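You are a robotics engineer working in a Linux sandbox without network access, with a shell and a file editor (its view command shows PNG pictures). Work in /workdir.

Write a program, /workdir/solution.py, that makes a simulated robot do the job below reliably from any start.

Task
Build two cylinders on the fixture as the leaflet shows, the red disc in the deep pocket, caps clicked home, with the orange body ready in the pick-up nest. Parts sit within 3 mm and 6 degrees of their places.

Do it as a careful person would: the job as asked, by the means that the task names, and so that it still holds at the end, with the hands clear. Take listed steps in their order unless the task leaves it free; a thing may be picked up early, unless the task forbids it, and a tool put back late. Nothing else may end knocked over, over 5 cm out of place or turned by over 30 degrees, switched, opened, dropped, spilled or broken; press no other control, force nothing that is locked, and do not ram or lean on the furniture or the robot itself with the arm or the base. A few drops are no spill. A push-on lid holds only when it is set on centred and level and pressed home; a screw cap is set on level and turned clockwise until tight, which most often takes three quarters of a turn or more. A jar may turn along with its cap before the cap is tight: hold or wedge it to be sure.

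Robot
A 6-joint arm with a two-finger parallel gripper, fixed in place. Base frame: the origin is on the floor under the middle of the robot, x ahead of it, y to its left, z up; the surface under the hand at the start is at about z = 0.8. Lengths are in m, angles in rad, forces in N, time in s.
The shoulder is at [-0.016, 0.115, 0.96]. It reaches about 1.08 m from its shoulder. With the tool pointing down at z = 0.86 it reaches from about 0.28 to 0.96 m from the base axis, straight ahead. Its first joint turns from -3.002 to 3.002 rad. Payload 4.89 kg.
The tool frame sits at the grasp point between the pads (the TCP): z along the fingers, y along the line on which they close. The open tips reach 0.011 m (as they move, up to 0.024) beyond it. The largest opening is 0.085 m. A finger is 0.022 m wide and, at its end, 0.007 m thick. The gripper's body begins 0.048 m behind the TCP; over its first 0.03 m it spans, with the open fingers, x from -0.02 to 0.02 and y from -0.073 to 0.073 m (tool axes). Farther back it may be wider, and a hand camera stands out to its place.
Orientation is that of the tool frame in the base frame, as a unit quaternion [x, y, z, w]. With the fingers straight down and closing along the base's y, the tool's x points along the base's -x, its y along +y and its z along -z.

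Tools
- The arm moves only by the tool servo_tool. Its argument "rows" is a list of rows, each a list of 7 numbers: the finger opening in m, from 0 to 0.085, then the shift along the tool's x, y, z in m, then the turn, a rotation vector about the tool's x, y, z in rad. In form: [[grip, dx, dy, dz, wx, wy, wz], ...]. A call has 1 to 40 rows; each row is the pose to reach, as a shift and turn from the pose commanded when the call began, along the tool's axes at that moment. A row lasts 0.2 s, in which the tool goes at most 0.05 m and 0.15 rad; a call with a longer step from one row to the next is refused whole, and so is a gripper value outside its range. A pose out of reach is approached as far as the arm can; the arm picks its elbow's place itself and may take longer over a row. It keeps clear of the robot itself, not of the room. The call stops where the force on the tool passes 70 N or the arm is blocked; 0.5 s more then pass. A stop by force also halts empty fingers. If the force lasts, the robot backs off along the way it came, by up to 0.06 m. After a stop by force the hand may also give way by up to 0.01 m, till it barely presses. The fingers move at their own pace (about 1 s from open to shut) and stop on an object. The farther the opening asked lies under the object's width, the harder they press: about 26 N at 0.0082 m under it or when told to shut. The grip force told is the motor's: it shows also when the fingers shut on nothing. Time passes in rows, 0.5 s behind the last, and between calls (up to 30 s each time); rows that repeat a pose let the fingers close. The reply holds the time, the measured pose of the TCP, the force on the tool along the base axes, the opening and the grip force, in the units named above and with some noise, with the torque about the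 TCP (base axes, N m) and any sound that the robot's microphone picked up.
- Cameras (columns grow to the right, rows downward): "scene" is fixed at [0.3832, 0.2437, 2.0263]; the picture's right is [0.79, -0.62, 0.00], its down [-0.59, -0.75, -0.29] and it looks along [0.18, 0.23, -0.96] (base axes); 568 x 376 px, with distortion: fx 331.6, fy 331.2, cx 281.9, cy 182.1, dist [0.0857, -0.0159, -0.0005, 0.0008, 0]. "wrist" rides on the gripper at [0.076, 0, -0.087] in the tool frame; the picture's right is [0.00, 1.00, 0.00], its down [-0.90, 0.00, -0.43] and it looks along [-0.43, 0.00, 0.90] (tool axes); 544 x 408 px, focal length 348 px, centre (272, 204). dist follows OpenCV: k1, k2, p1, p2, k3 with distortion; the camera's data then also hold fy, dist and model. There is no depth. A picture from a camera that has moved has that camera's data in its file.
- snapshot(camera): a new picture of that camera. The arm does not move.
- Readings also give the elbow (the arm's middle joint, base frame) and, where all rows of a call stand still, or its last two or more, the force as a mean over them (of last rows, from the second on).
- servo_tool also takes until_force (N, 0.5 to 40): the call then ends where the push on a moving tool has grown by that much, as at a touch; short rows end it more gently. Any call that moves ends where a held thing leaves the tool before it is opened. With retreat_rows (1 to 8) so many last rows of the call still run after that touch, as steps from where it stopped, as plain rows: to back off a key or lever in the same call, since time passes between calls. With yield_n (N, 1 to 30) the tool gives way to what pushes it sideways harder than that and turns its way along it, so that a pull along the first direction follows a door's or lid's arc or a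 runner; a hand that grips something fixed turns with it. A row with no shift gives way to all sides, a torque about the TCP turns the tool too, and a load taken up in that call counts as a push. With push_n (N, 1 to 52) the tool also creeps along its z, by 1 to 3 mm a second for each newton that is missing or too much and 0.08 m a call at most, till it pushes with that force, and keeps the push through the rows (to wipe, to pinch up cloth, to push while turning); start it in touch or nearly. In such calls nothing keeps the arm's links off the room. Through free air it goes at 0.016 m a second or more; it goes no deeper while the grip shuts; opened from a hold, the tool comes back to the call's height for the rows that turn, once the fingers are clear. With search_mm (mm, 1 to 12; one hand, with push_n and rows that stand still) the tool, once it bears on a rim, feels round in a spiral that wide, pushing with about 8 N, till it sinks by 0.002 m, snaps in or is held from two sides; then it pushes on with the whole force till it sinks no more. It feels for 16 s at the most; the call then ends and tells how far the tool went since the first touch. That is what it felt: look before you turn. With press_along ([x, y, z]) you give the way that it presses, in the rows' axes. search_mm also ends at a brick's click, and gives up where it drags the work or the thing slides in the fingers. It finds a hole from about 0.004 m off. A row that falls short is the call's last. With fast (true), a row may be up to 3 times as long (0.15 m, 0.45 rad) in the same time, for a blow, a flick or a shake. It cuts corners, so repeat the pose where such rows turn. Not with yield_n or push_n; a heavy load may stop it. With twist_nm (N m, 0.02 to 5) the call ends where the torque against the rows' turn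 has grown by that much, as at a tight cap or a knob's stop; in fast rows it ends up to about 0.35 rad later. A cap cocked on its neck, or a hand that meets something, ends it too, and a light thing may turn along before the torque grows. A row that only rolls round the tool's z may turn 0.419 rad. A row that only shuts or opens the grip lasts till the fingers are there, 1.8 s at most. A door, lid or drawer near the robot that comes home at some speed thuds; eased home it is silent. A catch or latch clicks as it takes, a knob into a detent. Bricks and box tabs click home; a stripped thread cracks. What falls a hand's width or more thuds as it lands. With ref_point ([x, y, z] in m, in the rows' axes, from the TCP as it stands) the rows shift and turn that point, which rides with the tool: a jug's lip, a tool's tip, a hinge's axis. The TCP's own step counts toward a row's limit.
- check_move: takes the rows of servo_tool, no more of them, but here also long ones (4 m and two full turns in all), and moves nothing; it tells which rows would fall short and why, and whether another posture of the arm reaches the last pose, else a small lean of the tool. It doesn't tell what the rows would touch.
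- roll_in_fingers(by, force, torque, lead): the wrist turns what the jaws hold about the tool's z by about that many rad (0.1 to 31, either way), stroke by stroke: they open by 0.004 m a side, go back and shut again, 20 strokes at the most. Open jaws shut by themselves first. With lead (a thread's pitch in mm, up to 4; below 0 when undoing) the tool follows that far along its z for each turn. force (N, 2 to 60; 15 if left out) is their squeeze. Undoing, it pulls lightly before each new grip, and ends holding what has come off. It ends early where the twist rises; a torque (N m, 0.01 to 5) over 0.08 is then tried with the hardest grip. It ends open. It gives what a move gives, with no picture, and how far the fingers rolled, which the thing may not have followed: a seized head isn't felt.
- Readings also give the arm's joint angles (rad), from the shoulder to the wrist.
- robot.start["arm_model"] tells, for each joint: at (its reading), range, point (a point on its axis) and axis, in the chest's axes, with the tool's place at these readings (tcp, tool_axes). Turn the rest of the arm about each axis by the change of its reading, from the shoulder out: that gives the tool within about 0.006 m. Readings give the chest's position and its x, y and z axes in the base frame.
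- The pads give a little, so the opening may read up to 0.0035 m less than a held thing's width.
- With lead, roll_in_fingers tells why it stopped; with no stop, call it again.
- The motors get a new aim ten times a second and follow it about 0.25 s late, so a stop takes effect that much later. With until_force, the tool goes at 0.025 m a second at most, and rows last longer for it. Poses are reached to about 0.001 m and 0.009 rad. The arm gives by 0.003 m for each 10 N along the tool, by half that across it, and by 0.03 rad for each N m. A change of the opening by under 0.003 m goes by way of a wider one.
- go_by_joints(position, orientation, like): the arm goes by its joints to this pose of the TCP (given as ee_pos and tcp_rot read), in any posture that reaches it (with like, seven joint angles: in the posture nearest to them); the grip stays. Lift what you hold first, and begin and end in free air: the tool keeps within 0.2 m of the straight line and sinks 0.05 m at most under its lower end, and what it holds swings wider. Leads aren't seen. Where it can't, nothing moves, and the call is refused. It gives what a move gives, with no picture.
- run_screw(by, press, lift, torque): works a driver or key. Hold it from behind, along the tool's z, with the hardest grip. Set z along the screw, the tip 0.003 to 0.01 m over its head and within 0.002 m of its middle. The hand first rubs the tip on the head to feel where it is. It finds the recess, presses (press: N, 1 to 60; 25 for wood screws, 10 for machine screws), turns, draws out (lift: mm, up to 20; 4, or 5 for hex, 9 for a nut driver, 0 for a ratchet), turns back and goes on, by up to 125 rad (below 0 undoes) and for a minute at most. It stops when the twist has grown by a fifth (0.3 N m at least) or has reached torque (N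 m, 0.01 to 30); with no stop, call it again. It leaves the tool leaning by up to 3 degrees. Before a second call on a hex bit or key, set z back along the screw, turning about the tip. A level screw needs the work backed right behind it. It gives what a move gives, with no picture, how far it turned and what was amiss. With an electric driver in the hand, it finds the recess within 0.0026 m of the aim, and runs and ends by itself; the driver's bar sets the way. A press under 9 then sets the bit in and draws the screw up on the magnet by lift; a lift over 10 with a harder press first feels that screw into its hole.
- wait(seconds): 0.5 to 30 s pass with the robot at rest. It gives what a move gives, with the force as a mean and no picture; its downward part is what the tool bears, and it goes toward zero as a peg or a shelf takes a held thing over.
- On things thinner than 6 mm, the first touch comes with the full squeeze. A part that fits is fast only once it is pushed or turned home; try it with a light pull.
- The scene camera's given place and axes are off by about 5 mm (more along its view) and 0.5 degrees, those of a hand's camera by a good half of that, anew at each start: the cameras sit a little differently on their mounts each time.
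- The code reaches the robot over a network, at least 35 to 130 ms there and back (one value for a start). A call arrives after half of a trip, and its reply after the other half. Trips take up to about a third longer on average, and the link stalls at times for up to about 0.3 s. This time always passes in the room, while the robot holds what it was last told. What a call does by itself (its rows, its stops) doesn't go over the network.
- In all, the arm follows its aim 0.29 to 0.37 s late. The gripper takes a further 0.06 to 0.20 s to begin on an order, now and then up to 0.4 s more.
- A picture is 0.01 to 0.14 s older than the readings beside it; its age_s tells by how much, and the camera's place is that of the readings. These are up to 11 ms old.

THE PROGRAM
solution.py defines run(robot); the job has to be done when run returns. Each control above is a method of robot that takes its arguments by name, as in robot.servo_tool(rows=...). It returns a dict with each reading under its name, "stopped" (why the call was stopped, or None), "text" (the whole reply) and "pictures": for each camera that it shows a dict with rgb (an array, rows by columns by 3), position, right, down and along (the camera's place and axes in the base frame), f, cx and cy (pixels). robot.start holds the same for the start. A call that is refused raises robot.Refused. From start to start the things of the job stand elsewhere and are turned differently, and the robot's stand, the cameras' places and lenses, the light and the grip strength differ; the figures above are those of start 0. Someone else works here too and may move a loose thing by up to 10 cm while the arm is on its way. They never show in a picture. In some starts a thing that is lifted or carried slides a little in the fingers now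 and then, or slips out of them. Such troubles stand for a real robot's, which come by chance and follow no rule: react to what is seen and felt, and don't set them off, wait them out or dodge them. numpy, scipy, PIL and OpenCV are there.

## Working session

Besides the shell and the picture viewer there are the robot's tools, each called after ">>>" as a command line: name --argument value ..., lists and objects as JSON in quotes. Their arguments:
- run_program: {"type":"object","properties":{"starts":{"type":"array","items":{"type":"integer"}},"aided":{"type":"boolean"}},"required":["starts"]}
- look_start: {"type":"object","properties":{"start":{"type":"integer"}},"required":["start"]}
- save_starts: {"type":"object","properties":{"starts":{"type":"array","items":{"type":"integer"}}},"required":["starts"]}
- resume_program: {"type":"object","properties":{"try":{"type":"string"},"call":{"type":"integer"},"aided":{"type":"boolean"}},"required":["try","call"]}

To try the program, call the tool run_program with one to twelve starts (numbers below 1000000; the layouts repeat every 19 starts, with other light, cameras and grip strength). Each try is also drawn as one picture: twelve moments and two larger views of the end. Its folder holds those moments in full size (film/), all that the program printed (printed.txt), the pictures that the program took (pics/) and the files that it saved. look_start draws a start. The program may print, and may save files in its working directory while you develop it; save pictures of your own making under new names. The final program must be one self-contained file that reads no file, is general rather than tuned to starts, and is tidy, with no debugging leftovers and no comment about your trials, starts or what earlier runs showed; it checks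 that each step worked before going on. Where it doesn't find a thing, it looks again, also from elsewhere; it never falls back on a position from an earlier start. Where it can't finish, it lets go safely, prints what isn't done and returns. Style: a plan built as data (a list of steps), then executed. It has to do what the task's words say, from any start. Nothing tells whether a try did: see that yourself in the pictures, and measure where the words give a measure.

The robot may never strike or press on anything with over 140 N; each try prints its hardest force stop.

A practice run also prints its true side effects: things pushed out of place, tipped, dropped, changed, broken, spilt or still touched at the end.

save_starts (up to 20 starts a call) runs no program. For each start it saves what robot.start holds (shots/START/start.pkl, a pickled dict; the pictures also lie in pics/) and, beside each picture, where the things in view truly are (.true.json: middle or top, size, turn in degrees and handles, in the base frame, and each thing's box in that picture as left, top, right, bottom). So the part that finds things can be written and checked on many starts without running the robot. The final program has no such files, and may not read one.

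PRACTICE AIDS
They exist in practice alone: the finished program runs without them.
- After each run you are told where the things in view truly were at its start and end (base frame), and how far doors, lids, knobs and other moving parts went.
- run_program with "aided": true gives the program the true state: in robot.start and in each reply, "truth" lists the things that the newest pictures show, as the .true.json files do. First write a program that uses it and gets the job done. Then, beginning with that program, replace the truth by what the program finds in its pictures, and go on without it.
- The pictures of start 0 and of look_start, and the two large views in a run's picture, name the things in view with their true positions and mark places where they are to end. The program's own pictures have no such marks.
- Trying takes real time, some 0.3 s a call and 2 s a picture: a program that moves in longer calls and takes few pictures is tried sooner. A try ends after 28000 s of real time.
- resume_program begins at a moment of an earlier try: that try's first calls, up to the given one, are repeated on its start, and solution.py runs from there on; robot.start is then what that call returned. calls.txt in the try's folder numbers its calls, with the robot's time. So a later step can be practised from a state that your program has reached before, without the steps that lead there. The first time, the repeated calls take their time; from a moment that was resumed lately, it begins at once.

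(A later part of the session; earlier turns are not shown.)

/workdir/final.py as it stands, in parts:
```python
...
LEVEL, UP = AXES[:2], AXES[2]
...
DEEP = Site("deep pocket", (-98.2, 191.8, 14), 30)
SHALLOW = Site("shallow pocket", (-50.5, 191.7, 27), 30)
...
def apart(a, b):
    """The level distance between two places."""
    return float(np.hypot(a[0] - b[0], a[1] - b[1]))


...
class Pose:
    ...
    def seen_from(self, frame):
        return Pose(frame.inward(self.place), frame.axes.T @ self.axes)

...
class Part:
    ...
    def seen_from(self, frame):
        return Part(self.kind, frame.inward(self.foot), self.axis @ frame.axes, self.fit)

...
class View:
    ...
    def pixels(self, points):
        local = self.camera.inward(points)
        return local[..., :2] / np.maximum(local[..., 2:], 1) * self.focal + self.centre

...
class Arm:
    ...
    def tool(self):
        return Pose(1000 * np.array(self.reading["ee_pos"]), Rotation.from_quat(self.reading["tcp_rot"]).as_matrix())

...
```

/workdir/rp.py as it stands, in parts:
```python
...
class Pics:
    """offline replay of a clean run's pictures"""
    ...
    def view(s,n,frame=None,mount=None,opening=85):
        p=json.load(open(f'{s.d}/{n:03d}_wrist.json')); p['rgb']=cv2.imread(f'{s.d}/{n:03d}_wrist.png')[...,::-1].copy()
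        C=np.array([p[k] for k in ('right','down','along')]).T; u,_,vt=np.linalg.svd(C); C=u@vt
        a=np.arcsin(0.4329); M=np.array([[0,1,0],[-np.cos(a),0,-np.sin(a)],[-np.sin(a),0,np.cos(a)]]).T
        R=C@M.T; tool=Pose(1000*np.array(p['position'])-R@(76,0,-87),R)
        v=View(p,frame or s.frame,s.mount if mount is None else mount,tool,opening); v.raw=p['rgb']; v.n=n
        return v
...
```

>>> run_program --starts '[1012,1013,1014,1015,1016,1017,1018,1019,1020,1021,1022,1023]'

```text
start 1012: the program ran to its end; ended at 501 s after 280 calls; force stops 0; side effects: none; picture: runs/027_start1012/film.png
truly, at the start (base frame, m): red disc part middle [0.824, 0.464, 0.839], turned -45.0 degrees; wide white piston middle [0.658, 0.359, 0.816], turned -45.0 degrees; green practice body middle [0.582, 0.435, 0.819], turned -45.0 degrees; narrow brass piston middle [0.79, 0.227, 0.816], turned -45.0 degrees; orange practice body middle [0.866, 0.151, 0.819], turned -45.0 degrees; yellow practice cap middle [0.699, 0.318, 0.811], turned -45.0 degrees; yellow practice cap middle [0.749, 0.268, 0.811], turned -45.0 degrees
truly, at the end (base frame, m): red disc part middle [0.79, 0.498, 0.826], turned -45.0 degrees; green practice body middle [0.824, 0.464, 0.839], turned -29.0 degrees; orange practice body middle [0.715, 0.598, 0.842], turned -45.0 degrees; yellow practice cap middle [0.79, 0.498, 0.84], turned -45.0 degrees; yellow practice cap middle [0.824, 0.464, 0.853], turned 0.0 degrees; practice parts rail middle [0.724, 0.293, 0.803], turned -45.0 degrees; upper coils middle [0.959, 0.342, 0.929], slid to 0.0 (shut 0.0, open 0.008); coil spring middle [0.959, 0.342, 0.921], turned -45.0 degrees; spring feeder slide middle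 [0.951, 0.351, 0.826], slid to 0.0 (shut 0.0, open 0.066); end cap middle [1.113, 0.443, 0.936], turned -45.0 degrees
truly, parts that move: spring feeder slide slides from 0 (shut) to 66 (open) mm: 0 at the start, 0 to 0 on the way, 0 at the end; upper coils slides from 0 (shut) to 8 (open) mm: 0 at the start, 0 to 0 on the way, 0 at the end; clamp knob turns from 0 (shut) to 180 (open) degrees: 0 at the start, 0 to 0 on the way, 0 at the end; slotted stop bar slides from 0 (shut) to 40 (open) mm: 0 at the start, 0 to 0 on the way, 0 at the end; height probe slides from 0 (shut) to 64 (open) mm: 0 at the start, 0 to 0 on the way, 0 at the end
Done: red disc to the deep pocket.
Done: wide white piston to the deep pocket.
Done: copper spring to the deep pocket.
Done: yellow cap to the deep pocket.
Done: green body to the shallow pocket.
Done: narrow brass piston to the shallow pocket.
Done: copper spring to the shallow pocket.
Done: yellow cap to the shallow pocket.
Done: orange body to the pick-up nest.
The job is done.

start 1013: the program ran to its end; ended at 583 s after 309 calls; force stops 0; side effects: none; picture: runs/027_start1013/film.png
truly, at the start (base frame, m): red disc part middle [0.824, 0.393, 0.839], turned -45.0 degrees; green practice body middle [0.582, 0.364, 0.819], turned -45.0 degrees; narrow brass piston middle [0.79, 0.157, 0.816], turned -45.0 degrees; copper spring middle [0.815, 0.128, 0.813], turned -57.0 degrees; orange practice body middle [0.866, 0.08, 0.819], turned -45.0 degrees; yellow practice cap middle [0.699, 0.247, 0.811], turned -45.0 degrees; yellow practice cap middle [0.749, 0.198, 0.811], turned -45.0 degrees
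truly, at the end (base frame, m): red disc part middle [0.791, 0.427, 0.826], turned -45.0 degrees; green practice body middle [0.825, 0.393, 0.839], turned -45.0 degrees; orange practice body middle [0.716, 0.527, 0.842], turned -45.0 degrees; yellow practice cap middle [0.791, 0.427, 0.84], turned -45.0 degrees; yellow practice cap middle [0.825, 0.393, 0.853], turned 0.0 degrees; practice parts rail middle [0.724, 0.222, 0.803], turned -45.0 degrees; upper coils middle [0.959, 0.272, 0.929], slid to 0.0 (shut 0.0, open 0.008); coil spring middle [0.959, 0.272, 0.921], turned -45.0 degrees; spring feeder slide middle [0.951, 0.28, 0.826], slid to 0.0 (shut 0.0, open 0.066); end cap middle [1.113, 0.372, 0.936], turned -45.0 degrees
truly, parts that move: upper coils slides from 0 (shut) to 8 (open) mm: 0 at the start, 0 to 2.4 on the way, 0 at the end; spring feeder slide slides from 0 (shut) to 66 (open) mm: 0 at the start, 0 to 0 on the way, 0 at the end; slotted stop bar slides from 0 (shut) to 40 (open) mm: 0 at the start, 0 to 0 on the way, 0 at the end; clamp knob turns from 0 (shut) to 180 (open) degrees: 0 at the start, 0 to 0 on the way, 0 at the end; cap pusher slides from 0 (shut) to 83 (open) mm: 0 at the start, 0 to 0 on the way, 0 at the end; height probe slides from 0 (shut) to 64 (open) mm: 0 at the start, 0 to 0 on the way, 0 at the end
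Done: red disc to the deep pocket.
Done: wide white piston to the deep pocket.
Trouble: the copper spring is no longer under the hand.
The copper spring isn't where it was.
Done: copper spring to the deep pocket.
Done: yellow cap to the deep pocket.
Done: green body to the shallow pocket.
Done: narrow brass piston to the shallow pocket.
Done: copper spring to the shallow pocket.
Done: yellow cap to the shallow pocket.
Done: orange body to the pick-up nest.
The job is done.

start 1014: the program ran to its end; ended at 527 s after 285 calls; force stops 0; side effects: none; picture: runs/027_start1014/film.png
truly, at the start (base frame, m): red disc part middle [0.789, 0.499, 0.839], turned -45.0 degrees; wide white piston middle [0.623, 0.394, 0.816], turned -45.0 degrees; green practice body middle [0.546, 0.47, 0.819], turned -45.0 degrees; narrow brass piston middle [0.766, 0.254, 0.816], turned 126.0 degrees; copper spring middle [0.79, 0.227, 0.813], turned -45.0 degrees; orange practice body middle [0.831, 0.186, 0.819], turned -45.0 degrees; yellow practice cap middle [0.664, 0.353, 0.811], turned -45.0 degrees; yellow practice cap middle [0.713, 0.304, 0.811], turned -45.0 degrees
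truly, at the end (base frame, m): red disc part middle [0.756, 0.534, 0.826], turned -45.0 degrees; green practice body middle [0.789, 0.5, 0.839], turned -45.0 degrees; orange practice body middle [0.68, 0.633, 0.842], turned -45.0 degrees; yellow practice cap middle [0.756, 0.534, 0.84], turned -45.0 degrees; yellow practice cap middle [0.789, 0.5, 0.853], turned 0.0 degrees; practice parts rail middle [0.689, 0.328, 0.803], turned -45.0 degrees; upper coils middle [0.924, 0.378, 0.929], slid to 0.0 (shut 0.0, open 0.008); spring feeder slide middle [0.915, 0.386, 0.826], slid to 0.0 (shut 0.0, open 0.066)
truly, parts that move: upper coils slides from 0 (shut) to 8 (open) mm: 0 at the start, 0 to 2.6 on the way, 0 at the end; spring feeder slide slides from 0 (shut) to 66 (open) mm: 0 at the start, 0 to 0 on the way, 0 at the end; clamp knob turns from 0 (shut) to 180 (open) degrees: 0 at the start, 0 to 0 on the way, 0 at the end; cap pusher slides from 0 (shut) to 83 (open) mm: 0 at the start, 0 to 0 on the way, 0 at the end; height probe slides from 0 (shut) to 64 (open) mm: 0 at the start, 0 to 0 on the way, 0 at the end; slotted stop bar slides from 0 (shut) to 40 (open) mm: 0 at the start, 0 to 0 on the way, 0 at the end
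Done: red disc to the deep pocket.
Done: wide white piston to the deep pocket.
Done: copper spring to the deep pocket.
Done: yellow cap to the deep pocket.
Done: green body to the shallow pocket.
Done: narrow brass piston to the shallow pocket.
Done: copper spring to the shallow pocket.
Done: yellow cap to the shallow pocket.
Done: orange body to the pick-up nest.
The job is done.

start 1015: the program ran to its end; ended at 602 s after 318 calls; force stops 0; side effects: none; picture: runs/027_start1015/film.png
truly, at the start (base frame, m): red disc part middle [0.647, 0.499, 0.839], turned -45.0 degrees; wide white piston middle [0.47, 0.393, 0.816], turned -83.0 degrees; copper spring middle [0.443, 0.444, 0.813], turned -152.0 degrees; green practice body middle [0.405, 0.47, 0.819], turned -45.0 degrees; orange practice body middle [0.689, 0.186, 0.819], turned -45.0 degrees; yellow practice cap middle [0.523, 0.353, 0.811], turned -45.0 degrees; yellow practice cap middle [0.572, 0.303, 0.811], turned -45.0 degrees; upper coils middle [0.443, 0.444, 0.821], slid to 0.0 (shut 0.0, open 0.008); practice parts rail middle [0.547, 0.328, 0.803], turned -45.0 degrees; spare end cap middle [0.232, 0.709, 0.807], turned -45.0 degrees; coil spring middle [0.273, 0.734, 0.809], turned 121.0 degrees; spare end cap middle [0.197, 0.744, 0.807], turned -45.0 degrees; tray of spare parts middle [0.25, 0.762, 0.806], turned -45.0 degrees
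truly, at the end (base frame, m): red disc part middle [0.614, 0.532, 0.826], turned -45.0 degrees; green practice body middle [0.647, 0.499, 0.839], turned -45.0 degrees; orange practice body middle [0.539, 0.632, 0.842], turned -45.0 degrees; yellow practice cap middle [0.614, 0.532, 0.84], turned -36.0 degrees; yellow practice cap middle [0.647, 0.499, 0.853], turned 0.0 degrees; practice parts rail middle [0.547, 0.328, 0.803], turned -45.0 degrees; upper coils middle [0.782, 0.377, 0.929], slid to 0.0 (shut 0.0, open 0.008); spring feeder slide middle [0.774, 0.386, 0.826], slid to 0.0 (shut 0.0, open 0.066); end cap middle [0.936, 0.478, 0.936], turned -45.0 degrees
truly, parts that move: upper coils slides from 0 (shut) to 8 (open) mm: 0 at the start, 0 to 0 on the way, 0 at the end; spring feeder slide slides from 0 (shut) to 66 (open) mm: 0 at the start, 0 to 0 on the way, 0 at the end; clamp knob turns from 0 (shut) to 180 (open) degrees: 0 at the start, 0 to 0 on the way, 0 at the end; slotted stop bar slides from 0 (shut) to 40 (open) mm: 0 at the start, 0 to 0 on the way, 0 at the end; cap pusher slides from 0 (shut) to 83 (open) mm: 0 at the start, 0 to 0 on the way, 0 at the end; height probe slides from 0 (shut) to 64 (open) mm: 0 at the start, 0 to 0 on the way, 0 at the end
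Done: red disc to the deep pocket.
Done: wide white piston to the deep pocket.
Trouble: the copper spring slipped out of the fingers.
Done: copper spring to the deep pocket.
Done: yellow cap to the deep pocket.
Done: green body to the shallow pocket.
Done: narrow brass piston to the shallow pocket.
Done: copper spring to the shallow pocket.
Done: yellow cap to the shallow pocket.
Done: orange body to the pick-up nest.
The job is done.

start 1016: the program ran to its end; ended at 497 s after 260 calls; force stops 0; side effects: none; picture: runs/027_start1016/film.png
truly, at the start (base frame, m): red disc part middle [0.824, 0.393, 0.839], turned -45.0 degrees; wide white piston middle [0.658, 0.288, 0.816], turned -45.0 degrees; copper spring middle [0.612, 0.323, 0.813], turned -73.0 degrees; green practice body middle [0.582, 0.364, 0.819], turned -45.0 degrees; narrow brass piston middle [0.79, 0.156, 0.816], turned -45.0 degrees; copper spring middle [0.825, 0.121, 0.813], turned -45.0 degrees; orange practice body middle [0.866, 0.08, 0.819], turned -45.0 degrees; yellow practice cap middle [0.699, 0.247, 0.811], turned -45.0 degrees; yellow practice cap middle [0.749, 0.197, 0.811], turned -45.0 degrees; spare end cap middle [0.373, 0.638, 0.807], turned -45.0 degrees; wide-bore cylinder body middle [0.326, 0.687, 0.815], turned 127.0 degrees; spare end cap middle [0.409, 0.602, 0.807], turned -45.0 degrees; wide-bore cylinder body middle [0.29, 0.72, 0.815], turned -91.0 degrees; upper coils middle [0.417, 0.664, 0.817], slid to 0.0 (shut 0.0, open 0.008); upper coils middle [0.4, 0.682, 0.817], slid to 0.0 (shut 0.0, open 0.008); upper coils middle [0.436, 0.648, 0.817], slid to 0.0 (shut 0.0, open 0.008)
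truly, at the end (base frame, m): red disc part middle [0.791, 0.427, 0.826], turned -45.0 degrees; green practice body middle [0.825, 0.393, 0.839], turned -30.0 degrees; orange practice body middle [0.715, 0.527, 0.842], turned -45.0 degrees; yellow practice cap middle [0.791, 0.427, 0.84], turned -45.0 degrees; yellow practice cap middle [0.825, 0.393, 0.853], turned 0.0 degrees; upper coils middle [0.959, 0.271, 0.929], slid to 0.0 (shut 0.0, open 0.008); practice parts rail middle [0.724, 0.222, 0.803], turned -45.0 degrees; spring feeder slide middle [0.951, 0.28, 0.826], slid to 0.0 (shut 0.0, open 0.066)
truly, parts that move: upper coils slides from 0 (shut) to 8 (open) mm: 0 at the start, 0 to 2.6 on the way, 0 at the end; spring feeder slide slides from 0 (shut) to 66 (open) mm: 0 at the start, 0 to 0 on the way, 0 at the end; slotted stop bar slides from 0 (shut) to 40 (open) mm: 0 at the start, 0 to 0 on the way, 0 at the end; clamp knob turns from 0 (shut) to 180 (open) degrees: 0 at the start, 0 to 0 on the way, 0 at the end; cap pusher slides from 0 (shut) to 83 (open) mm: 0 at the start, 0 to 0 on the way, 0 at the end
Done: red disc to the deep pocket.
Done: wide white piston to the deep pocket.
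Done: copper spring to the deep pocket.
Done: yellow cap to the deep pocket.
Done: green body to the shallow pocket.
Done: narrow brass piston to the shallow pocket.
Done: copper spring to the shallow pocket.
Done: yellow cap to the shallow pocket.
Done: orange body to the pick-up nest.
The job is done.

start 1017: the program ran to its end; ended at 914 s after 447 calls; force stops 0; side effects: none; picture: runs/027_start1017/film.png
truly, at the start (base frame, m): red disc part middle [0.753, 0.535, 0.839], turned -45.0 degrees; wide white piston middle [0.587, 0.429, 0.816], turned -45.0 degrees; green practice body middle [0.511, 0.506, 0.819], turned -45.0 degrees; narrow brass piston middle [0.719, 0.298, 0.816], turned -45.0 degrees; copper spring middle [0.754, 0.263, 0.813], turned -45.0 degrees; orange practice body middle [0.795, 0.222, 0.819], turned -45.0 degrees; yellow practice cap middle [0.628, 0.388, 0.811], turned -45.0 degrees; yellow practice cap middle [0.678, 0.339, 0.811], turned -45.0 degrees; upper coils middle [0.754, 0.263, 0.821], slid to 0.0 (shut 0.0, open 0.008)
truly, at the end (base frame, m): red disc part middle [0.72, 0.568, 0.826], turned -46.0 degrees; green practice body middle [0.753, 0.534, 0.839], turned -45.0 degrees; orange practice body middle [0.644, 0.669, 0.842], turned -45.0 degrees; yellow practice cap middle [0.72, 0.568, 0.84], turned -45.0 degrees; yellow practice cap middle [0.753, 0.534, 0.853], turned 0.0 degrees; practice parts rail middle [0.653, 0.364, 0.803], turned -45.0 degrees; upper coils middle [0.888, 0.413, 0.929], slid to 0.0 (shut 0.0, open 0.008); spring feeder slide middle [0.88, 0.421, 0.826], slid to 0.0 (shut 0.0, open 0.066)
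truly, parts that move: upper coils slides from 0 (shut) to 8 (open) mm: 0 at the start, 0 to 2.6 on the way, 0 at the end; spring feeder slide slides from 0 (shut) to 66 (open) mm: 0 at the start, 0 to 0 on the way, 0 at the end; slotted stop bar slides from 0 (shut) to 40 (open) mm: 0 at the start, 0 to 0 on the way, 0 at the end; clamp knob turns from 0 (shut) to 180 (open) degrees: 0 at the start, 0 to 0 on the way, 0 at the end; height probe slides from 0 (shut) to 64 (open) mm: 0 at the start, 0 to 0 on the way, 0 at the end; cap pusher slides from 0 (shut) to 83 (open) mm: 0 at the start, 0 to 0 on the way, 0 at the end
Done: red disc to the deep pocket.
Done: wide white piston to the deep pocket.
Done: copper spring to the deep pocket.
Done: yellow cap to the deep pocket.
Done: green body to the shallow pocket.
Trouble: the narrow brass piston slipped out of the fingers.
The narrow brass piston has fallen over and is stood up again.
Done: narrow brass piston to the shallow pocket.
Trouble: the copper spring slipped out of the fingers.
The copper spring has fallen over and is stood up again.
Trouble: the copper spring slipped out of the fingers.
The copper spring has fallen over and is stood up again.
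The copper spring has fallen over and is stood up again.
Done: copper spring to the shallow pocket.
Done: yellow cap to the shallow pocket.
Done: orange body to the pick-up nest.
The job is done.

start 1018: the program ran to its end; ended at 792 s after 403 calls; force stops 0; side effects: none; picture: runs/027_start1018/film.png
truly, at the start (base frame, m): red disc part middle [0.718, 0.428, 0.839], turned -45.0 degrees; wide white piston middle [0.552, 0.323, 0.816], turned -45.0 degrees; copper spring middle [0.525, 0.344, 0.813], turned 108.0 degrees; green practice body middle [0.476, 0.4, 0.819], turned -45.0 degrees; narrow brass piston middle [0.684, 0.192, 0.816], turned -45.0 degrees; copper spring middle [0.719, 0.156, 0.813], turned -45.0 degrees; orange practice body middle [0.76, 0.115, 0.819], turned -45.0 degrees; yellow practice cap middle [0.593, 0.282, 0.811], turned -45.0 degrees; yellow practice cap middle [0.643, 0.233, 0.811], turned -45.0 degrees; upper coils middle [0.525, 0.344, 0.821], slid to 0.0 (shut 0.0, open 0.008); practice parts rail middle [0.618, 0.257, 0.803], turned -45.0 degrees; upper coils middle [0.853, 0.307, 0.929], slid to 0.0 (shut 0.0, open 0.008); upper coils middle [0.719, 0.156, 0.821], slid to 0.0 (shut 0.0, open 0.008); spring feeder slide middle [0.845, 0.315, 0.826], slid to 0.0 (shut 0.0, open 0.066)
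truly, at the end (base frame, m): red disc part middle [0.685, 0.463, 0.826], turned -45.0 degrees; green practice body middle [0.718, 0.429, 0.839], turned -45.0 degrees; orange practice body middle [0.609, 0.563, 0.842], turned -46.0 degrees; yellow practice cap middle [0.685, 0.463, 0.84], turned -45.0 degrees; yellow practice cap middle [0.718, 0.429, 0.853], turned 15.0 degrees; practice parts rail middle [0.618, 0.257, 0.803], turned -45.0 degrees; upper coils middle [0.853, 0.307, 0.929], slid to 0.0 (shut 0.0, open 0.008); spring feeder slide middle [0.845, 0.315, 0.826], slid to 0.0 (shut 0.0, open 0.066)
truly, parts that move: upper coils slides from 0 (shut) to 8 (open) mm: 0 at the start, 0 to 2.7 on the way, 0 at the end; spring feeder slide slides from 0 (shut) to 66 (open) mm: 0 at the start, 0 to 0 on the way, 0 at the end; slotted stop bar slides from 0 (shut) to 40 (open) mm: 0 at the start, 0 to 0 on the way, 0 at the end; clamp knob turns from 0 (shut) to 180 (open) degrees: 0 at the start, 0 to 0 on the way, 0 at the end; cap pusher slides from 0 (shut) to 83 (open) mm: 0 at the start, 0 to 0 on the way, 0 at the end; height probe slides from 0 (shut) to 64 (open) mm: 0 at the start, 0 to 0 on the way, 0 at the end
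Done: red disc to the deep pocket.
Done: wide white piston to the deep pocket.
Done: copper spring to the deep pocket.
Done: yellow cap to the deep pocket.
Done: green body to the shallow pocket.
Done: narrow brass piston to the shallow pocket.
Done: copper spring to the shallow pocket.
Trouble: the yellow cap slipped out of the fingers.
The yellow cap has fallen over and is stood up again.
Trouble: the yellow cap slipped out of the fingers.
The yellow cap has fallen over and is stood up again.
The yellow cap has fallen over and is stood up again.
Done: yellow cap to the shallow pocket.
The orange body has slid in the fingers.
Done: orange body to the pick-up nest.
The job is done.

start 1019: the program ran to its end; ended at 504 s after 277 calls; force stops 0; side effects: none; picture: runs/027_start1019/film.png
truly, at the start (base frame, m): red disc part middle [0.754, 0.392, 0.839], turned -44.0 degrees; wide white piston middle [0.574, 0.29, 0.816], turned -153.0 degrees; copper spring middle [0.552, 0.323, 0.813], turned -45.0 degrees; green practice body middle [0.511, 0.364, 0.819], turned -45.0 degrees; narrow brass piston middle [0.739, 0.158, 0.816], turned -5.0 degrees; copper spring middle [0.754, 0.121, 0.813], turned -45.0 degrees; orange practice body middle [0.795, 0.08, 0.819], turned -45.0 degrees; yellow practice cap middle [0.629, 0.247, 0.811], turned -45.0 degrees; yellow practice cap middle [0.678, 0.197, 0.811], turned -45.0 degrees; upper coils middle [0.552, 0.323, 0.821], slid to 0.0 (shut 0.0, open 0.008); spare end cap middle [0.338, 0.602, 0.807], turned -45.0 degrees; upper coils middle [0.379, 0.627, 0.817], slid to 0.0 (shut 0.0, open 0.008)
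truly, at the end (base frame, m): red disc part middle [0.72, 0.426, 0.826], turned -43.0 degrees; green practice body middle [0.754, 0.392, 0.839], turned -30.0 degrees; orange practice body middle [0.645, 0.528, 0.842], turned -45.0 degrees; yellow practice cap middle [0.72, 0.426, 0.84], turned -45.0 degrees; yellow practice cap middle [0.754, 0.392, 0.853], turned 0.0 degrees; practice parts rail middle [0.653, 0.222, 0.803], turned -45.0 degrees; spring feeder slide middle [0.88, 0.28, 0.826], slid to 0.0 (shut 0.0, open 0.066); end cap middle [1.042, 0.372, 0.936], turned -45.0 degrees; end cap middle [1.042, 0.372, 0.927], turned -45.0 degrees; end cap middle [1.042, 0.372, 0.918], turned -45.0 degrees; end cap middle [1.042, 0.372, 0.91], turned -45.0 degrees
truly, parts that move: upper coils slides from 0 (shut) to 8 (open) mm: 0 at the start, 0 to 0 on the way, 0 at the end; spring feeder slide slides from 0 (shut) to 66 (open) mm: 0 at the start, 0 to 0 on the way, 0 at the end; clamp knob turns from 0 (shut) to 180 (open) degrees: 0 at the start, 0 to 0 on the way, 0 at the end; slotted stop bar slides from 0 (shut) to 40 (open) mm: 0 at the start, 0 to 0 on the way, 0 at the end; cap pusher slides from 0 (shut) to 83 (open) mm: 0 at the start, 0 to 0 on the way, 0 at the end; height probe slides from 0 (shut) to 64 (open) mm: 0 at the start, 0 to 0 on the way, 0 at the end
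Done: red disc to the deep pocket.
Done: wide white piston to the deep pocket.
Done: copper spring to the deep pocket.
Done: yellow cap to the deep pocket.
Done: green body to the shallow pocket.
Done: narrow brass piston to the shallow pocket.
Done: copper spring to the shallow pocket.
Done: yellow cap to the shallow pocket.
Done: orange body to the pick-up nest.
The job is done.

start 1020: the program ran to its end; ended at 561 s after 307 calls; force stops 0; side effects: none; picture: runs/027_start1020/film.png
truly, at the start (base frame, m): red disc part middle [0.824, 0.393, 0.839], turned -45.0 degrees; wide white piston middle [0.647, 0.297, 0.816], turned 116.0 degrees; green practice body middle [0.582, 0.364, 0.819], turned -45.0 degrees; narrow brass piston middle [0.79, 0.157, 0.816], turned -45.0 degrees; copper spring middle [0.825, 0.121, 0.813], turned -45.0 degrees; orange practice body middle [0.866, 0.08, 0.819], turned -45.0 degrees; yellow practice cap middle [0.699, 0.247, 0.811], turned -45.0 degrees; yellow practice cap middle [0.749, 0.198, 0.811], turned -45.0 degrees
truly, at the end (base frame, m): red disc part middle [0.791, 0.427, 0.826], turned -45.0 degrees; green practice body middle [0.823, 0.393, 0.839], turned -44.0 degrees; orange practice body middle [0.715, 0.528, 0.842], turned -45.0 degrees; yellow practice cap middle [0.791, 0.427, 0.84], turned -45.0 degrees; yellow practice cap middle [0.823, 0.393, 0.853], turned 0.0 degrees; practice parts rail middle [0.724, 0.222, 0.803], turned -45.0 degrees; upper coils middle [0.959, 0.272, 0.929], slid to 0.0 (shut 0.0, open 0.008); coil spring middle [0.959, 0.272, 0.921], turned -45.0 degrees; spring feeder slide middle [0.951, 0.28, 0.826], slid to 0.0 (shut 0.0, open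 0.066)
truly, parts that move: upper coils slides from 0 (shut) to 8 (open) mm: 0 at the start, 0 to 2.6 on the way, 0 at the end; spring feeder slide slides from 0 (shut) to 66 (open) mm: 0 at the start, 0 to 0 on the way, 0 at the end; slotted stop bar slides from 0 (shut) to 40 (open) mm: 0 at the start, 0 to 0 on the way, 0 at the end; clamp knob turns from 0 (shut) to 180 (open) degrees: 0 at the start, 0 to 0 on the way, 0 at the end; height probe slides from 0 (shut) to 64 (open) mm: 0 at the start, 0 to 0 on the way, 0 at the end
Done: red disc to the deep pocket.
Done: wide white piston to the deep pocket.
Done: copper spring to the deep pocket.
Done: yellow cap to the deep pocket.
Done: green body to the shallow pocket.
Done: narrow brass piston to the shallow pocket.
Trouble: the copper spring slipped out of the fingers.
Done: copper spring to the shallow pocket.
Done: yellow cap to the shallow pocket.
Done: orange body to the pick-up nest.
The job is done.

start 1021: the program ran to its end; ended at 506 s after 265 calls; force stops 0; side effects: none; picture: runs/027_start1021/film.png
truly, at the start (base frame, m): red disc part middle [0.718, 0.428, 0.839], turned -45.0 degrees; wide white piston middle [0.552, 0.323, 0.816], turned -45.0 degrees; copper spring middle [0.517, 0.359, 0.813], turned -45.0 degrees; green practice body middle [0.476, 0.4, 0.819], turned -45.0 degrees; narrow brass piston middle [0.694, 0.188, 0.816], turned 179.0 degrees; orange practice body middle [0.76, 0.115, 0.819], turned -45.0 degrees; yellow practice cap middle [0.593, 0.282, 0.811], turned -45.0 degrees; yellow practice cap middle [0.637, 0.24, 0.811], turned -71.0 degrees; spare end cap middle [0.303, 0.638, 0.807], turned -45.0 degrees; upper coils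 middle [0.517, 0.359, 0.821], slid to 0.0 (shut 0.0, open 0.008); upper coils middle [0.344, 0.663, 0.817], slid to 0.0 (shut 0.0, open 0.008); spare end cap middle [0.267, 0.673, 0.807], turned -45.0 degrees; coil spring middle [0.344, 0.663, 0.809], turned 121.0 degrees; upper coils middle [0.33, 0.684, 0.817], slid to 0.0 (shut 0.0, open 0.008); coil spring middle [0.33, 0.684, 0.809], turned -128.0 degrees; upper coils middle [0.311, 0.7, 0.817], slid to 0.0 (shut 0.0, open 0.008)
truly, at the end (base frame, m): red disc part middle [0.684, 0.462, 0.826], turned -44.0 degrees; green practice body middle [0.719, 0.429, 0.839], turned -45.0 degrees; orange practice body middle [0.609, 0.563, 0.842], turned -45.0 degrees; yellow practice cap middle [0.684, 0.462, 0.84], turned -45.0 degrees; yellow practice cap middle [0.719, 0.429, 0.853], turned -101.0 degrees; practice parts rail middle [0.618, 0.257, 0.803], turned -45.0 degrees; spring feeder slide middle [0.845, 0.315, 0.826], slid to 0.0 (shut 0.0, open 0.066); end cap middle [1.007, 0.407, 0.936], turned -45.0 degrees
truly, parts that move: upper coils slides from 0 (shut) to 8 (open) mm: 0 at the start, 0 to 0 on the way, 0 at the end; spring feeder slide slides from 0 (shut) to 66 (open) mm: 0 at the start, 0 to 0 on the way, 0 at the end; slotted stop bar slides from 0 (shut) to 40 (open) mm: 0 at the start, 0 to 0 on the way, 0 at the end; clamp knob turns from 0 (shut) to 180 (open) degrees: 0 at the start, 0 to 0 on the way, 0 at the end; cap pusher slides from 0 (shut) to 83 (open) mm: 0 at the start, 0 to 0 on the way, 0 at the end; height probe slides from 0 (shut) to 64 (open) mm: 0 at the start, 0 to 0 on the way, 0 at the end
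Done: red disc to the deep pocket.
Done: wide white piston to the deep pocket.
Done: copper spring to the deep pocket.
Done: yellow cap to the deep pocket.
Done: green body to the shallow pocket.
Done: narrow brass piston to the shallow pocket.
Done: copper spring to the shallow pocket.
Done: yellow cap to the shallow pocket.
Done: orange body to the pick-up nest.
The job is done.

start 1022: the program ran to its end; ended at 516 s after 272 calls; force stops 0; side effects: none; picture: runs/027_start1022/film.png
truly, at the start (base frame, m): red disc part middle [0.683, 0.393, 0.839], turned -45.0 degrees; wide white piston middle [0.517, 0.288, 0.816], turned -45.0 degrees; copper spring middle [0.482, 0.323, 0.813], turned -45.0 degrees; green practice body middle [0.441, 0.364, 0.819], turned -45.0 degrees; narrow brass piston middle [0.648, 0.156, 0.816], turned -45.0 degrees; copper spring middle [0.663, 0.121, 0.813], turned -27.0 degrees; orange practice body middle [0.725, 0.08, 0.819], turned -45.0 degrees; yellow practice cap middle [0.558, 0.247, 0.811], turned -45.0 degrees; yellow practice cap middle [0.607, 0.197, 0.811], turned -45.0 degrees; spare end cap middle [0.267, 0.602, 0.807], turned -45.0 degrees; spare end cap middle [0.232, 0.638, 0.807], turned -45.0 degrees; upper coils middle [0.309, 0.627, 0.817], slid to 0.0 (shut 0.0, open 0.008); coil spring middle [0.309, 0.627, 0.809], turned 121.0 degrees; upper coils middle [0.295, 0.648, 0.817], slid to 0.0 (shut 0.0, open 0.008); coil spring middle [0.295, 0.648, 0.809], turned -128.0 degrees; upper coils middle [0.276, 0.664, 0.817], slid to 0.0 (shut 0.0, open 0.008)
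truly, at the end (base frame, m): red disc part middle [0.649, 0.427, 0.826], turned -46.0 degrees; green practice body middle [0.683, 0.394, 0.839], turned -44.0 degrees; orange practice body middle [0.574, 0.527, 0.842], turned -45.0 degrees; yellow practice cap middle [0.649, 0.427, 0.84], turned -45.0 degrees; yellow practice cap middle [0.683, 0.394, 0.853], turned 0.0 degrees; practice parts rail middle [0.583, 0.222, 0.803], turned -45.0 degrees; upper coils middle [0.818, 0.271, 0.929], slid to 0.0 (shut 0.0, open 0.008); spring feeder slide middle [0.809, 0.28, 0.826], slid to 0.0 (shut 0.0, open 0.066); end cap middle [0.972, 0.372, 0.936], turned -45.0 degrees; end cap middle [0.972, 0.372, 0.927], turned -45.0 degrees; end cap middle [0.972, 0.372, 0.918], turned -45.0 degrees; end cap middle [0.972, 0.372, 0.91], turned -45.0 degrees; end cap middle [0.972, 0.372, 0.901], turned -45.0 degrees
truly, parts that move: upper coils slides from 0 (shut) to 8 (open) mm: 0 at the start, 0 to 2.7 on the way, 0 at the end; spring feeder slide slides from 0 (shut) to 66 (open) mm: 0 at the start, 0 to 0 on the way, 0 at the end; clamp knob turns from 0 (shut) to 180 (open) degrees: 0 at the start, 0 to 0 on the way, 0 at the end; height probe slides from 0 (shut) to 64 (open) mm: 0 at the start, 0 to 0 on the way, 0 at the end; slotted stop bar slides from 0 (shut) to 40 (open) mm: 0 at the start, 0 to 0 on the way, 0 at the end; cap pusher slides from 0 (shut) to 83 (open) mm: 0 at the start, 0 to 0 on the way, 0 at the end
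Done: red disc to the deep pocket.
Done: wide white piston to the deep pocket.
Done: copper spring to the deep pocket.
Done: yellow cap to the deep pocket.
Done: green body to the shallow pocket.
Done: narrow brass piston to the shallow pocket.
Done: copper spring to the shallow pocket.
Done: yellow cap to the shallow pocket.
Done: orange body to the pick-up nest.
The job is done.

start 1023: the program ran to its end; ended at 528 s after 277 calls; force stops 0; side effects: none; picture: runs/027_start1023/film.png
truly, at the start (base frame, m): red disc part middle [0.683, 0.463, 0.839], turned -44.0 degrees; wide white piston middle [0.513, 0.363, 0.816], turned -45.0 degrees; copper spring middle [0.478, 0.398, 0.813], turned -45.0 degrees; green practice body middle [0.437, 0.439, 0.819], turned -45.0 degrees; narrow brass piston middle [0.644, 0.231, 0.816], turned -45.0 degrees; copper spring middle [0.679, 0.195, 0.813], turned -45.0 degrees; orange practice body middle [0.72, 0.154, 0.819], turned -45.0 degrees; yellow practice cap middle [0.554, 0.322, 0.811], turned -45.0 degrees; yellow practice cap middle [0.603, 0.272, 0.811], turned -45.0 degrees; upper coils middle [0.478, 0.398, 0.821], slid to 0.0 (shut 0.0, open 0.008); practice parts rail middle [0.578, 0.297, 0.803], turned -45.0 degrees; upper coils middle [0.679, 0.195, 0.821], slid to 0.0 (shut 0.0, open 0.008)
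truly, at the end (base frame, m): red disc part middle [0.649, 0.498, 0.826], turned -44.0 degrees; green practice body middle [0.683, 0.464, 0.839], turned -30.0 degrees; orange practice body middle [0.575, 0.598, 0.842], turned -45.0 degrees; yellow practice cap middle [0.649, 0.498, 0.84], turned -45.0 degrees; yellow practice cap middle [0.683, 0.464, 0.853], turned 0.0 degrees; upper coils middle [0.818, 0.342, 0.929], slid to 0.0 (shut 0.0, open 0.008); practice parts rail middle [0.578, 0.297, 0.803], turned -45.0 degrees; coil spring middle [0.818, 0.342, 0.921], turned -45.0 degrees; spring feeder slide middle [0.809, 0.35, 0.826], slid to 0.0 (shut 0.0, open 0.066); end cap middle [0.972, 0.443, 0.936], turned -45.0 degrees; end cap middle [0.972, 0.443, 0.927], turned -45.0 degrees
truly, parts that move: upper coils slides from 0 (shut) to 8 (open) mm: 0 at the start, 0 to 2.6 on the way, 0 at the end; spring feeder slide slides from 0 (shut) to 66 (open) mm: 0 at the start, 0 to 0 on the way, 0 at the end; clamp knob turns from 0 (shut) to 180 (open) degrees: 0 at the start, 0 to 0 on the way, 0 at the end; height probe slides from 0 (shut) to 64 (open) mm: 0 at the start, 0 to 0 on the way, 0 at the end; slotted stop bar slides from 0 (shut) to 40 (open) mm: 0 at the start, 0 to 0 on the way, 0 at the end
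Done: red disc to the deep pocket.
Done: wide white piston to the deep pocket.
Done: copper spring to the deep pocket.
Done: yellow cap to the deep pocket.
Done: green body to the shallow pocket.
Done: narrow brass piston to the shallow pocket.
Done: copper spring to the shallow pocket.
Done: yellow cap to the shallow pocket.
Done: orange body to the pick-up nest.
The job is done.
```

View /workdir/runs/027_start1018/film.png

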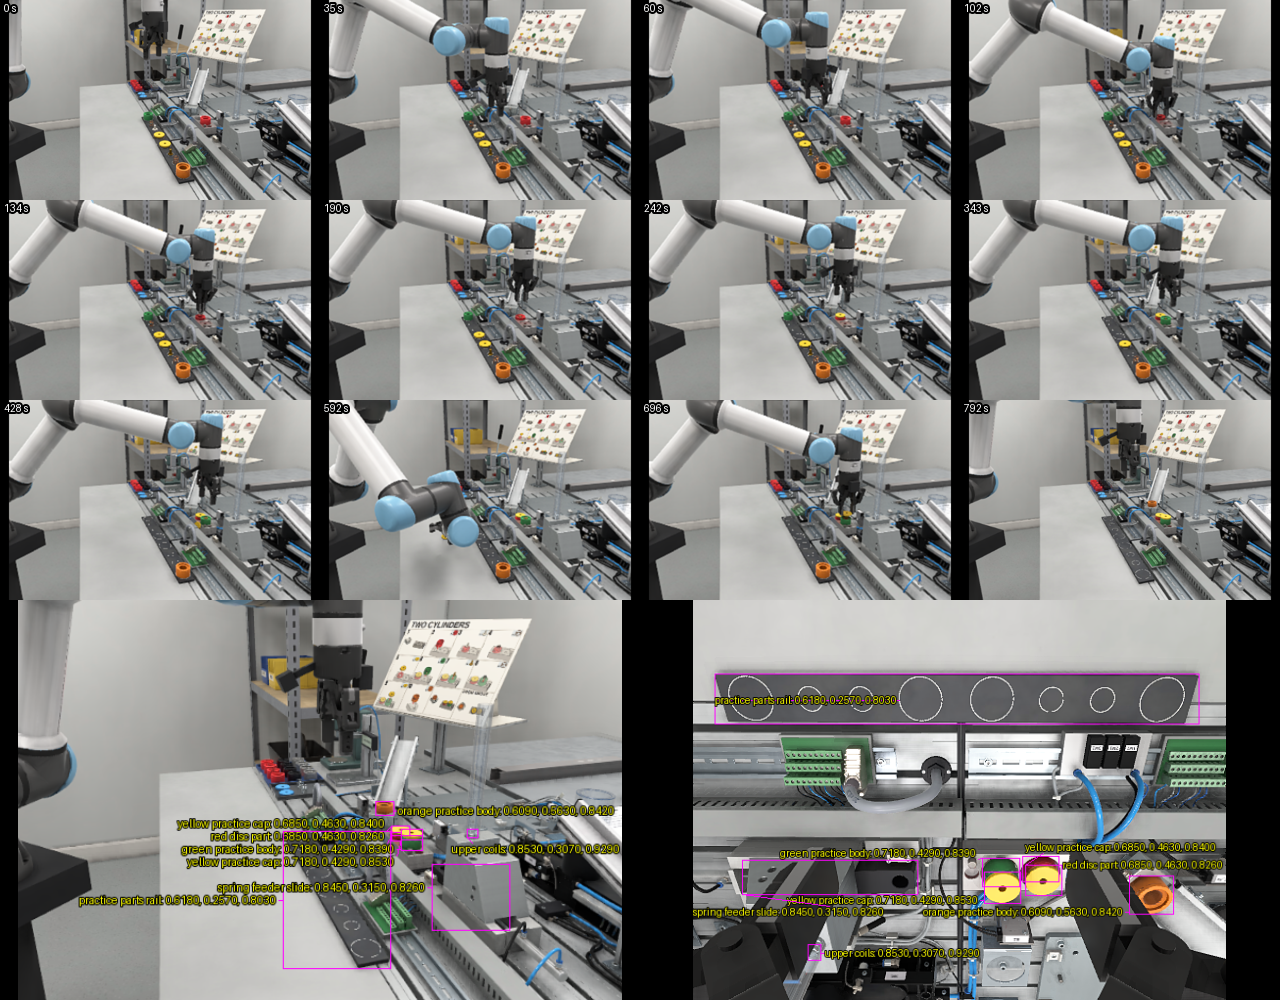

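View /workdir/runs/027_start1017/film.png

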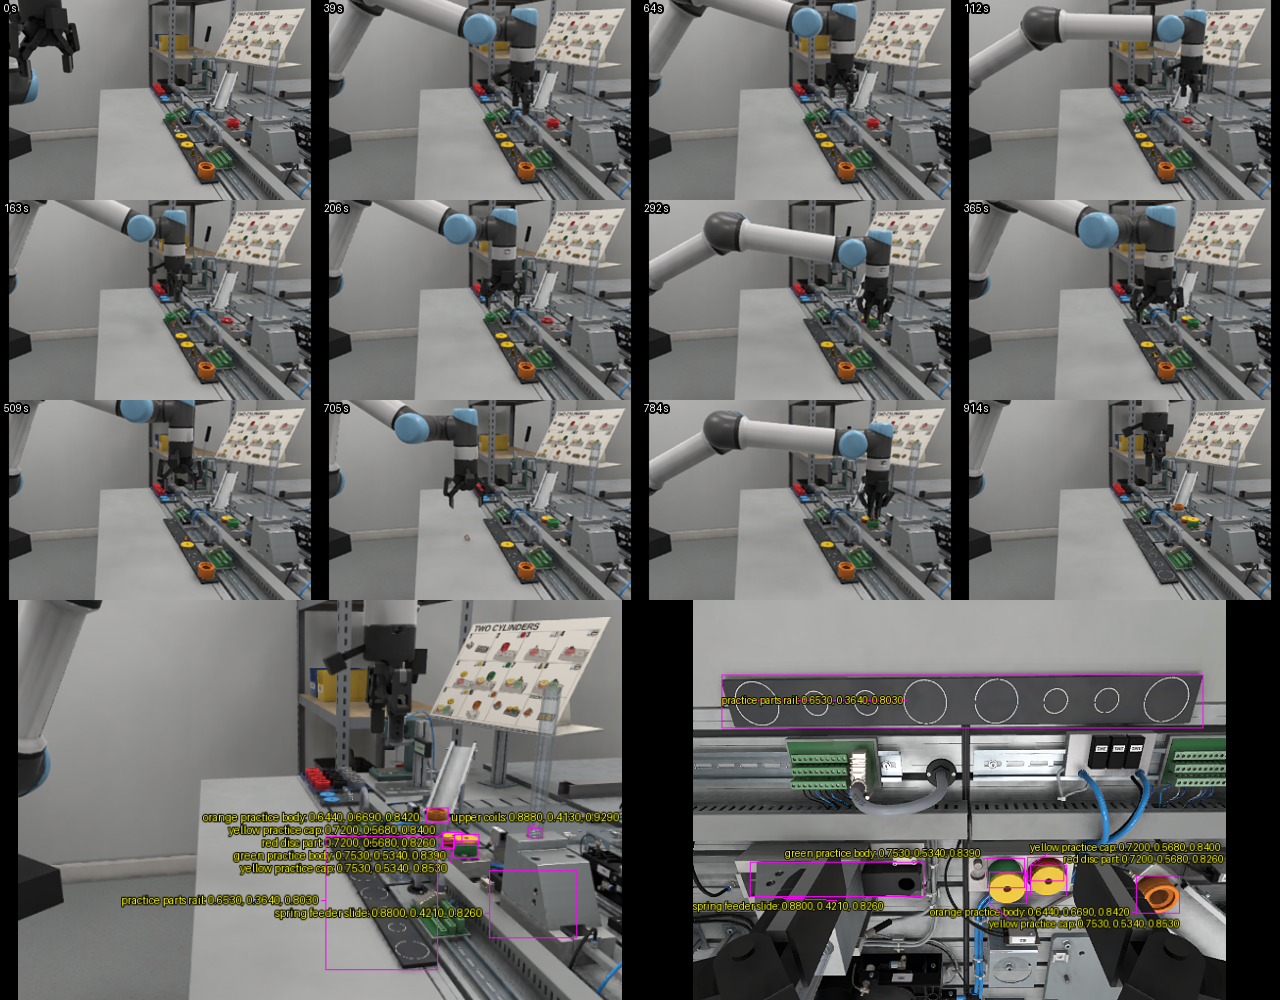

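```bash
cd /workdir && for s in 1012 1013 1014 1015 1016 1017 1018 1019 1020 1021 1022 1023; do echo -n "$s: "; ls runs/027_start$s | tr '\n' ' '; grep -c -i "snap\b" runs/027_start$s/calls.txt; done; sed -n 1,6p runs/027_start1015/calls.txt; cat m2.py; ls runs/027_start1015/pics | tail -8; ls runs/027_start1015/film
```

```text
1012: calls.txt film film.png pics printed.txt solution.py 0
1013: calls.txt film film.png pics printed.txt solution.py 0
1014: calls.txt film film.png pics printed.txt solution.py 0
1015: calls.txt film film.png pics printed.txt solution.py 0
1016: calls.txt film film.png pics printed.txt solution.py 0
1017: calls.txt film film.png pics printed.txt solution.py 0
1018: calls.txt film film.png pics printed.txt solution.py 0
1019: calls.txt film film.png pics printed.txt solution.py 0
1020: calls.txt film film.png pics printed.txt solution.py 0
1021: calls.txt film film.png pics printed.txt solution.py 0
1022: calls.txt film film.png pics printed.txt solution.py 0
1023: calls.txt film film.png pics printed.txt solution.py 0
1 1.6 s servo_tool
2 1.6 s snapshot
3 1.8 s snapshot
4 4.8 s servo_tool
5 4.9 s snapshot
6 6.5 s servo_tool
import sys,cv2,numpy as np
d=sys.argv[1]; ims=[]
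for n in sys.argv[2:]:
    im=cv2.imread(f'runs/{d}/pics/{int(n):03d}_wrist.png'); cv2.putText(im,n,(5,25),0,0.8,(0,0,255),2); ims.append(im)
while len(ims)%3: ims.append(ims[0]*0)
cv2.imwrite('o.png',np.vstack([np.hstack(ims[i:i+3]) for i in range(0,len(ims),3)]))
345_wrist.json
345_wrist.png
351_wrist.json
351_wrist.png
360_wrist.json
360_wrist.png
362_wrist.json
362_wrist.png
00_0s.png
01_22s.png
02_55s.png
03_86s.png
04_110s.png
05_140s.png
06_190s.png
07_241s.png
08_303s.png
09_381s.png
10_503s.png
11_602s.png
```

```bash
cd /workdir && cat rp.py | head -50; cat runs/027_start1015/pics/345_wrist.json; cat runs/027_start1015/printed.txt | head -3
```

```text
from dv import *
import json,os
class Pics:
    """offline replay of a clean run's pictures"""
    def __init__(s,d):
        s.d=f'/workdir/runs/{d}/pics'; s.ns=sorted(int(f[:3]) for f in os.listdir(s.d) if f.endswith('wrist.png'))
        c=f'/workdir/tmp/fr_{d}.pkl'
        if os.path.exists(c): a,b,s.mount,s.white=pickle.load(open(c,'rb')); s.frame=Pose(a,b); return
        s.frame=Pose(800*UP,AXES); s.mount=np.zeros(6)
        job=Job.__new__(Job); job.surveyed={}; me=s
        class A:
            frame=None; mount=np.zeros(6)
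            def look_from(a,pose): return me.view(next(it),a.frame,a.mount)
        job.arm=A(); job.arm.frame=match_station(s.view(s.ns[2]),15,3); it=iter(s.ns[3:]); job.take_survey()
        s.frame,s.mount=job.arm.frame,job.arm.mount; s.white=job.surveyed[PLAN[1]].foot
        pickle.dump((s.frame.place,s.frame.axes,s.mount,s.white),open(c,'wb'))
    def view(s,n,frame=None,mount=None,opening=85):
        p=json.load(open(f'{s.d}/{n:03d}_wrist.json')); p['rgb']=cv2.imread(f'{s.d}/{n:03d}_wrist.png')[...,::-1].copy()
        C=np.array([p[k] for k in ('right','down','along')]).T; u,_,vt=np.linalg.svd(C); C=u@vt
        a=np.arcsin(0.4329); M=np.array([[0,1,0],[-np.cos(a),0,-np.sin(a)],[-np.sin(a),0,np.cos(a)]]).T
        R=C@M.T; tool=Pose(1000*np.array(p['position'])-R@(76,0,-87),R)
        v=View(p,frame or s.frame,s.mount if mount is None else mount,tool,opening); v.raw=p['rgb']; v.n=n
        return v
    __getitem__=view
{"position": [0.689, 0.2602, 0.9473], "right": [1.0, -0.0034, 0.0046], "down": [-0.005, -0.9038, 0.4279], "along": [0.0027, -0.428, -0.9038], "f": 347.7, "cx": 272.0, "cy": 204.0, "age_s": 0.029}Done: red disc to the deep pocket.
Done: wide white piston to the deep pocket.
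Trouble: the copper spring slipped out of the fingers.
```

```bash
cd /workdir && cat > t56.py <<'EOF'
from rp import *
import sys
rows=[]
for st in sys.argv[2:]:
    P=Pics(f'{sys.argv[1]}_start{st}')
    tiles=[]
    for site,in ((DEEP,),(SHALLOW,)):
        top=np.array(site.floor)+25*UP
        got=[]
        for n in P.ns[20:]:
            v=P.view(n); t=v.tool.seen_from(P.frame)
            if apart(t.place,np.array(site.floor)+(47,-14,0))<4 and abs(t.place[2]-125)<4: got.append(v)
        for v in got[:1]+got[-1:]:
            x,y=v.pixels(top).round().astype(int)
            im=cv2.getRectSubPix(v.raw[...,::-1].copy(),(96,96),(float(x),float(y)))
            im=cv2.resize(im,(150,150),interpolation=cv2.INTER_CUBIC); cv2.putText(im,f'{st} {v.n} ({len(got)})',(2,12),0,0.4,(255,0,255),1); tiles.append(im)
    rows.append(np.hstack(tiles))
cv2.imwrite('o.png',np.vstack([np.hstack(rows[i:i+2]) for i in range(0,len(rows),2)]))
EOF
timeout 560 python t56.py 027 1012 1013 1014 1015 1016 1017 1018 1019 1020 1021 1022 1023
```

```text
(no output)
```

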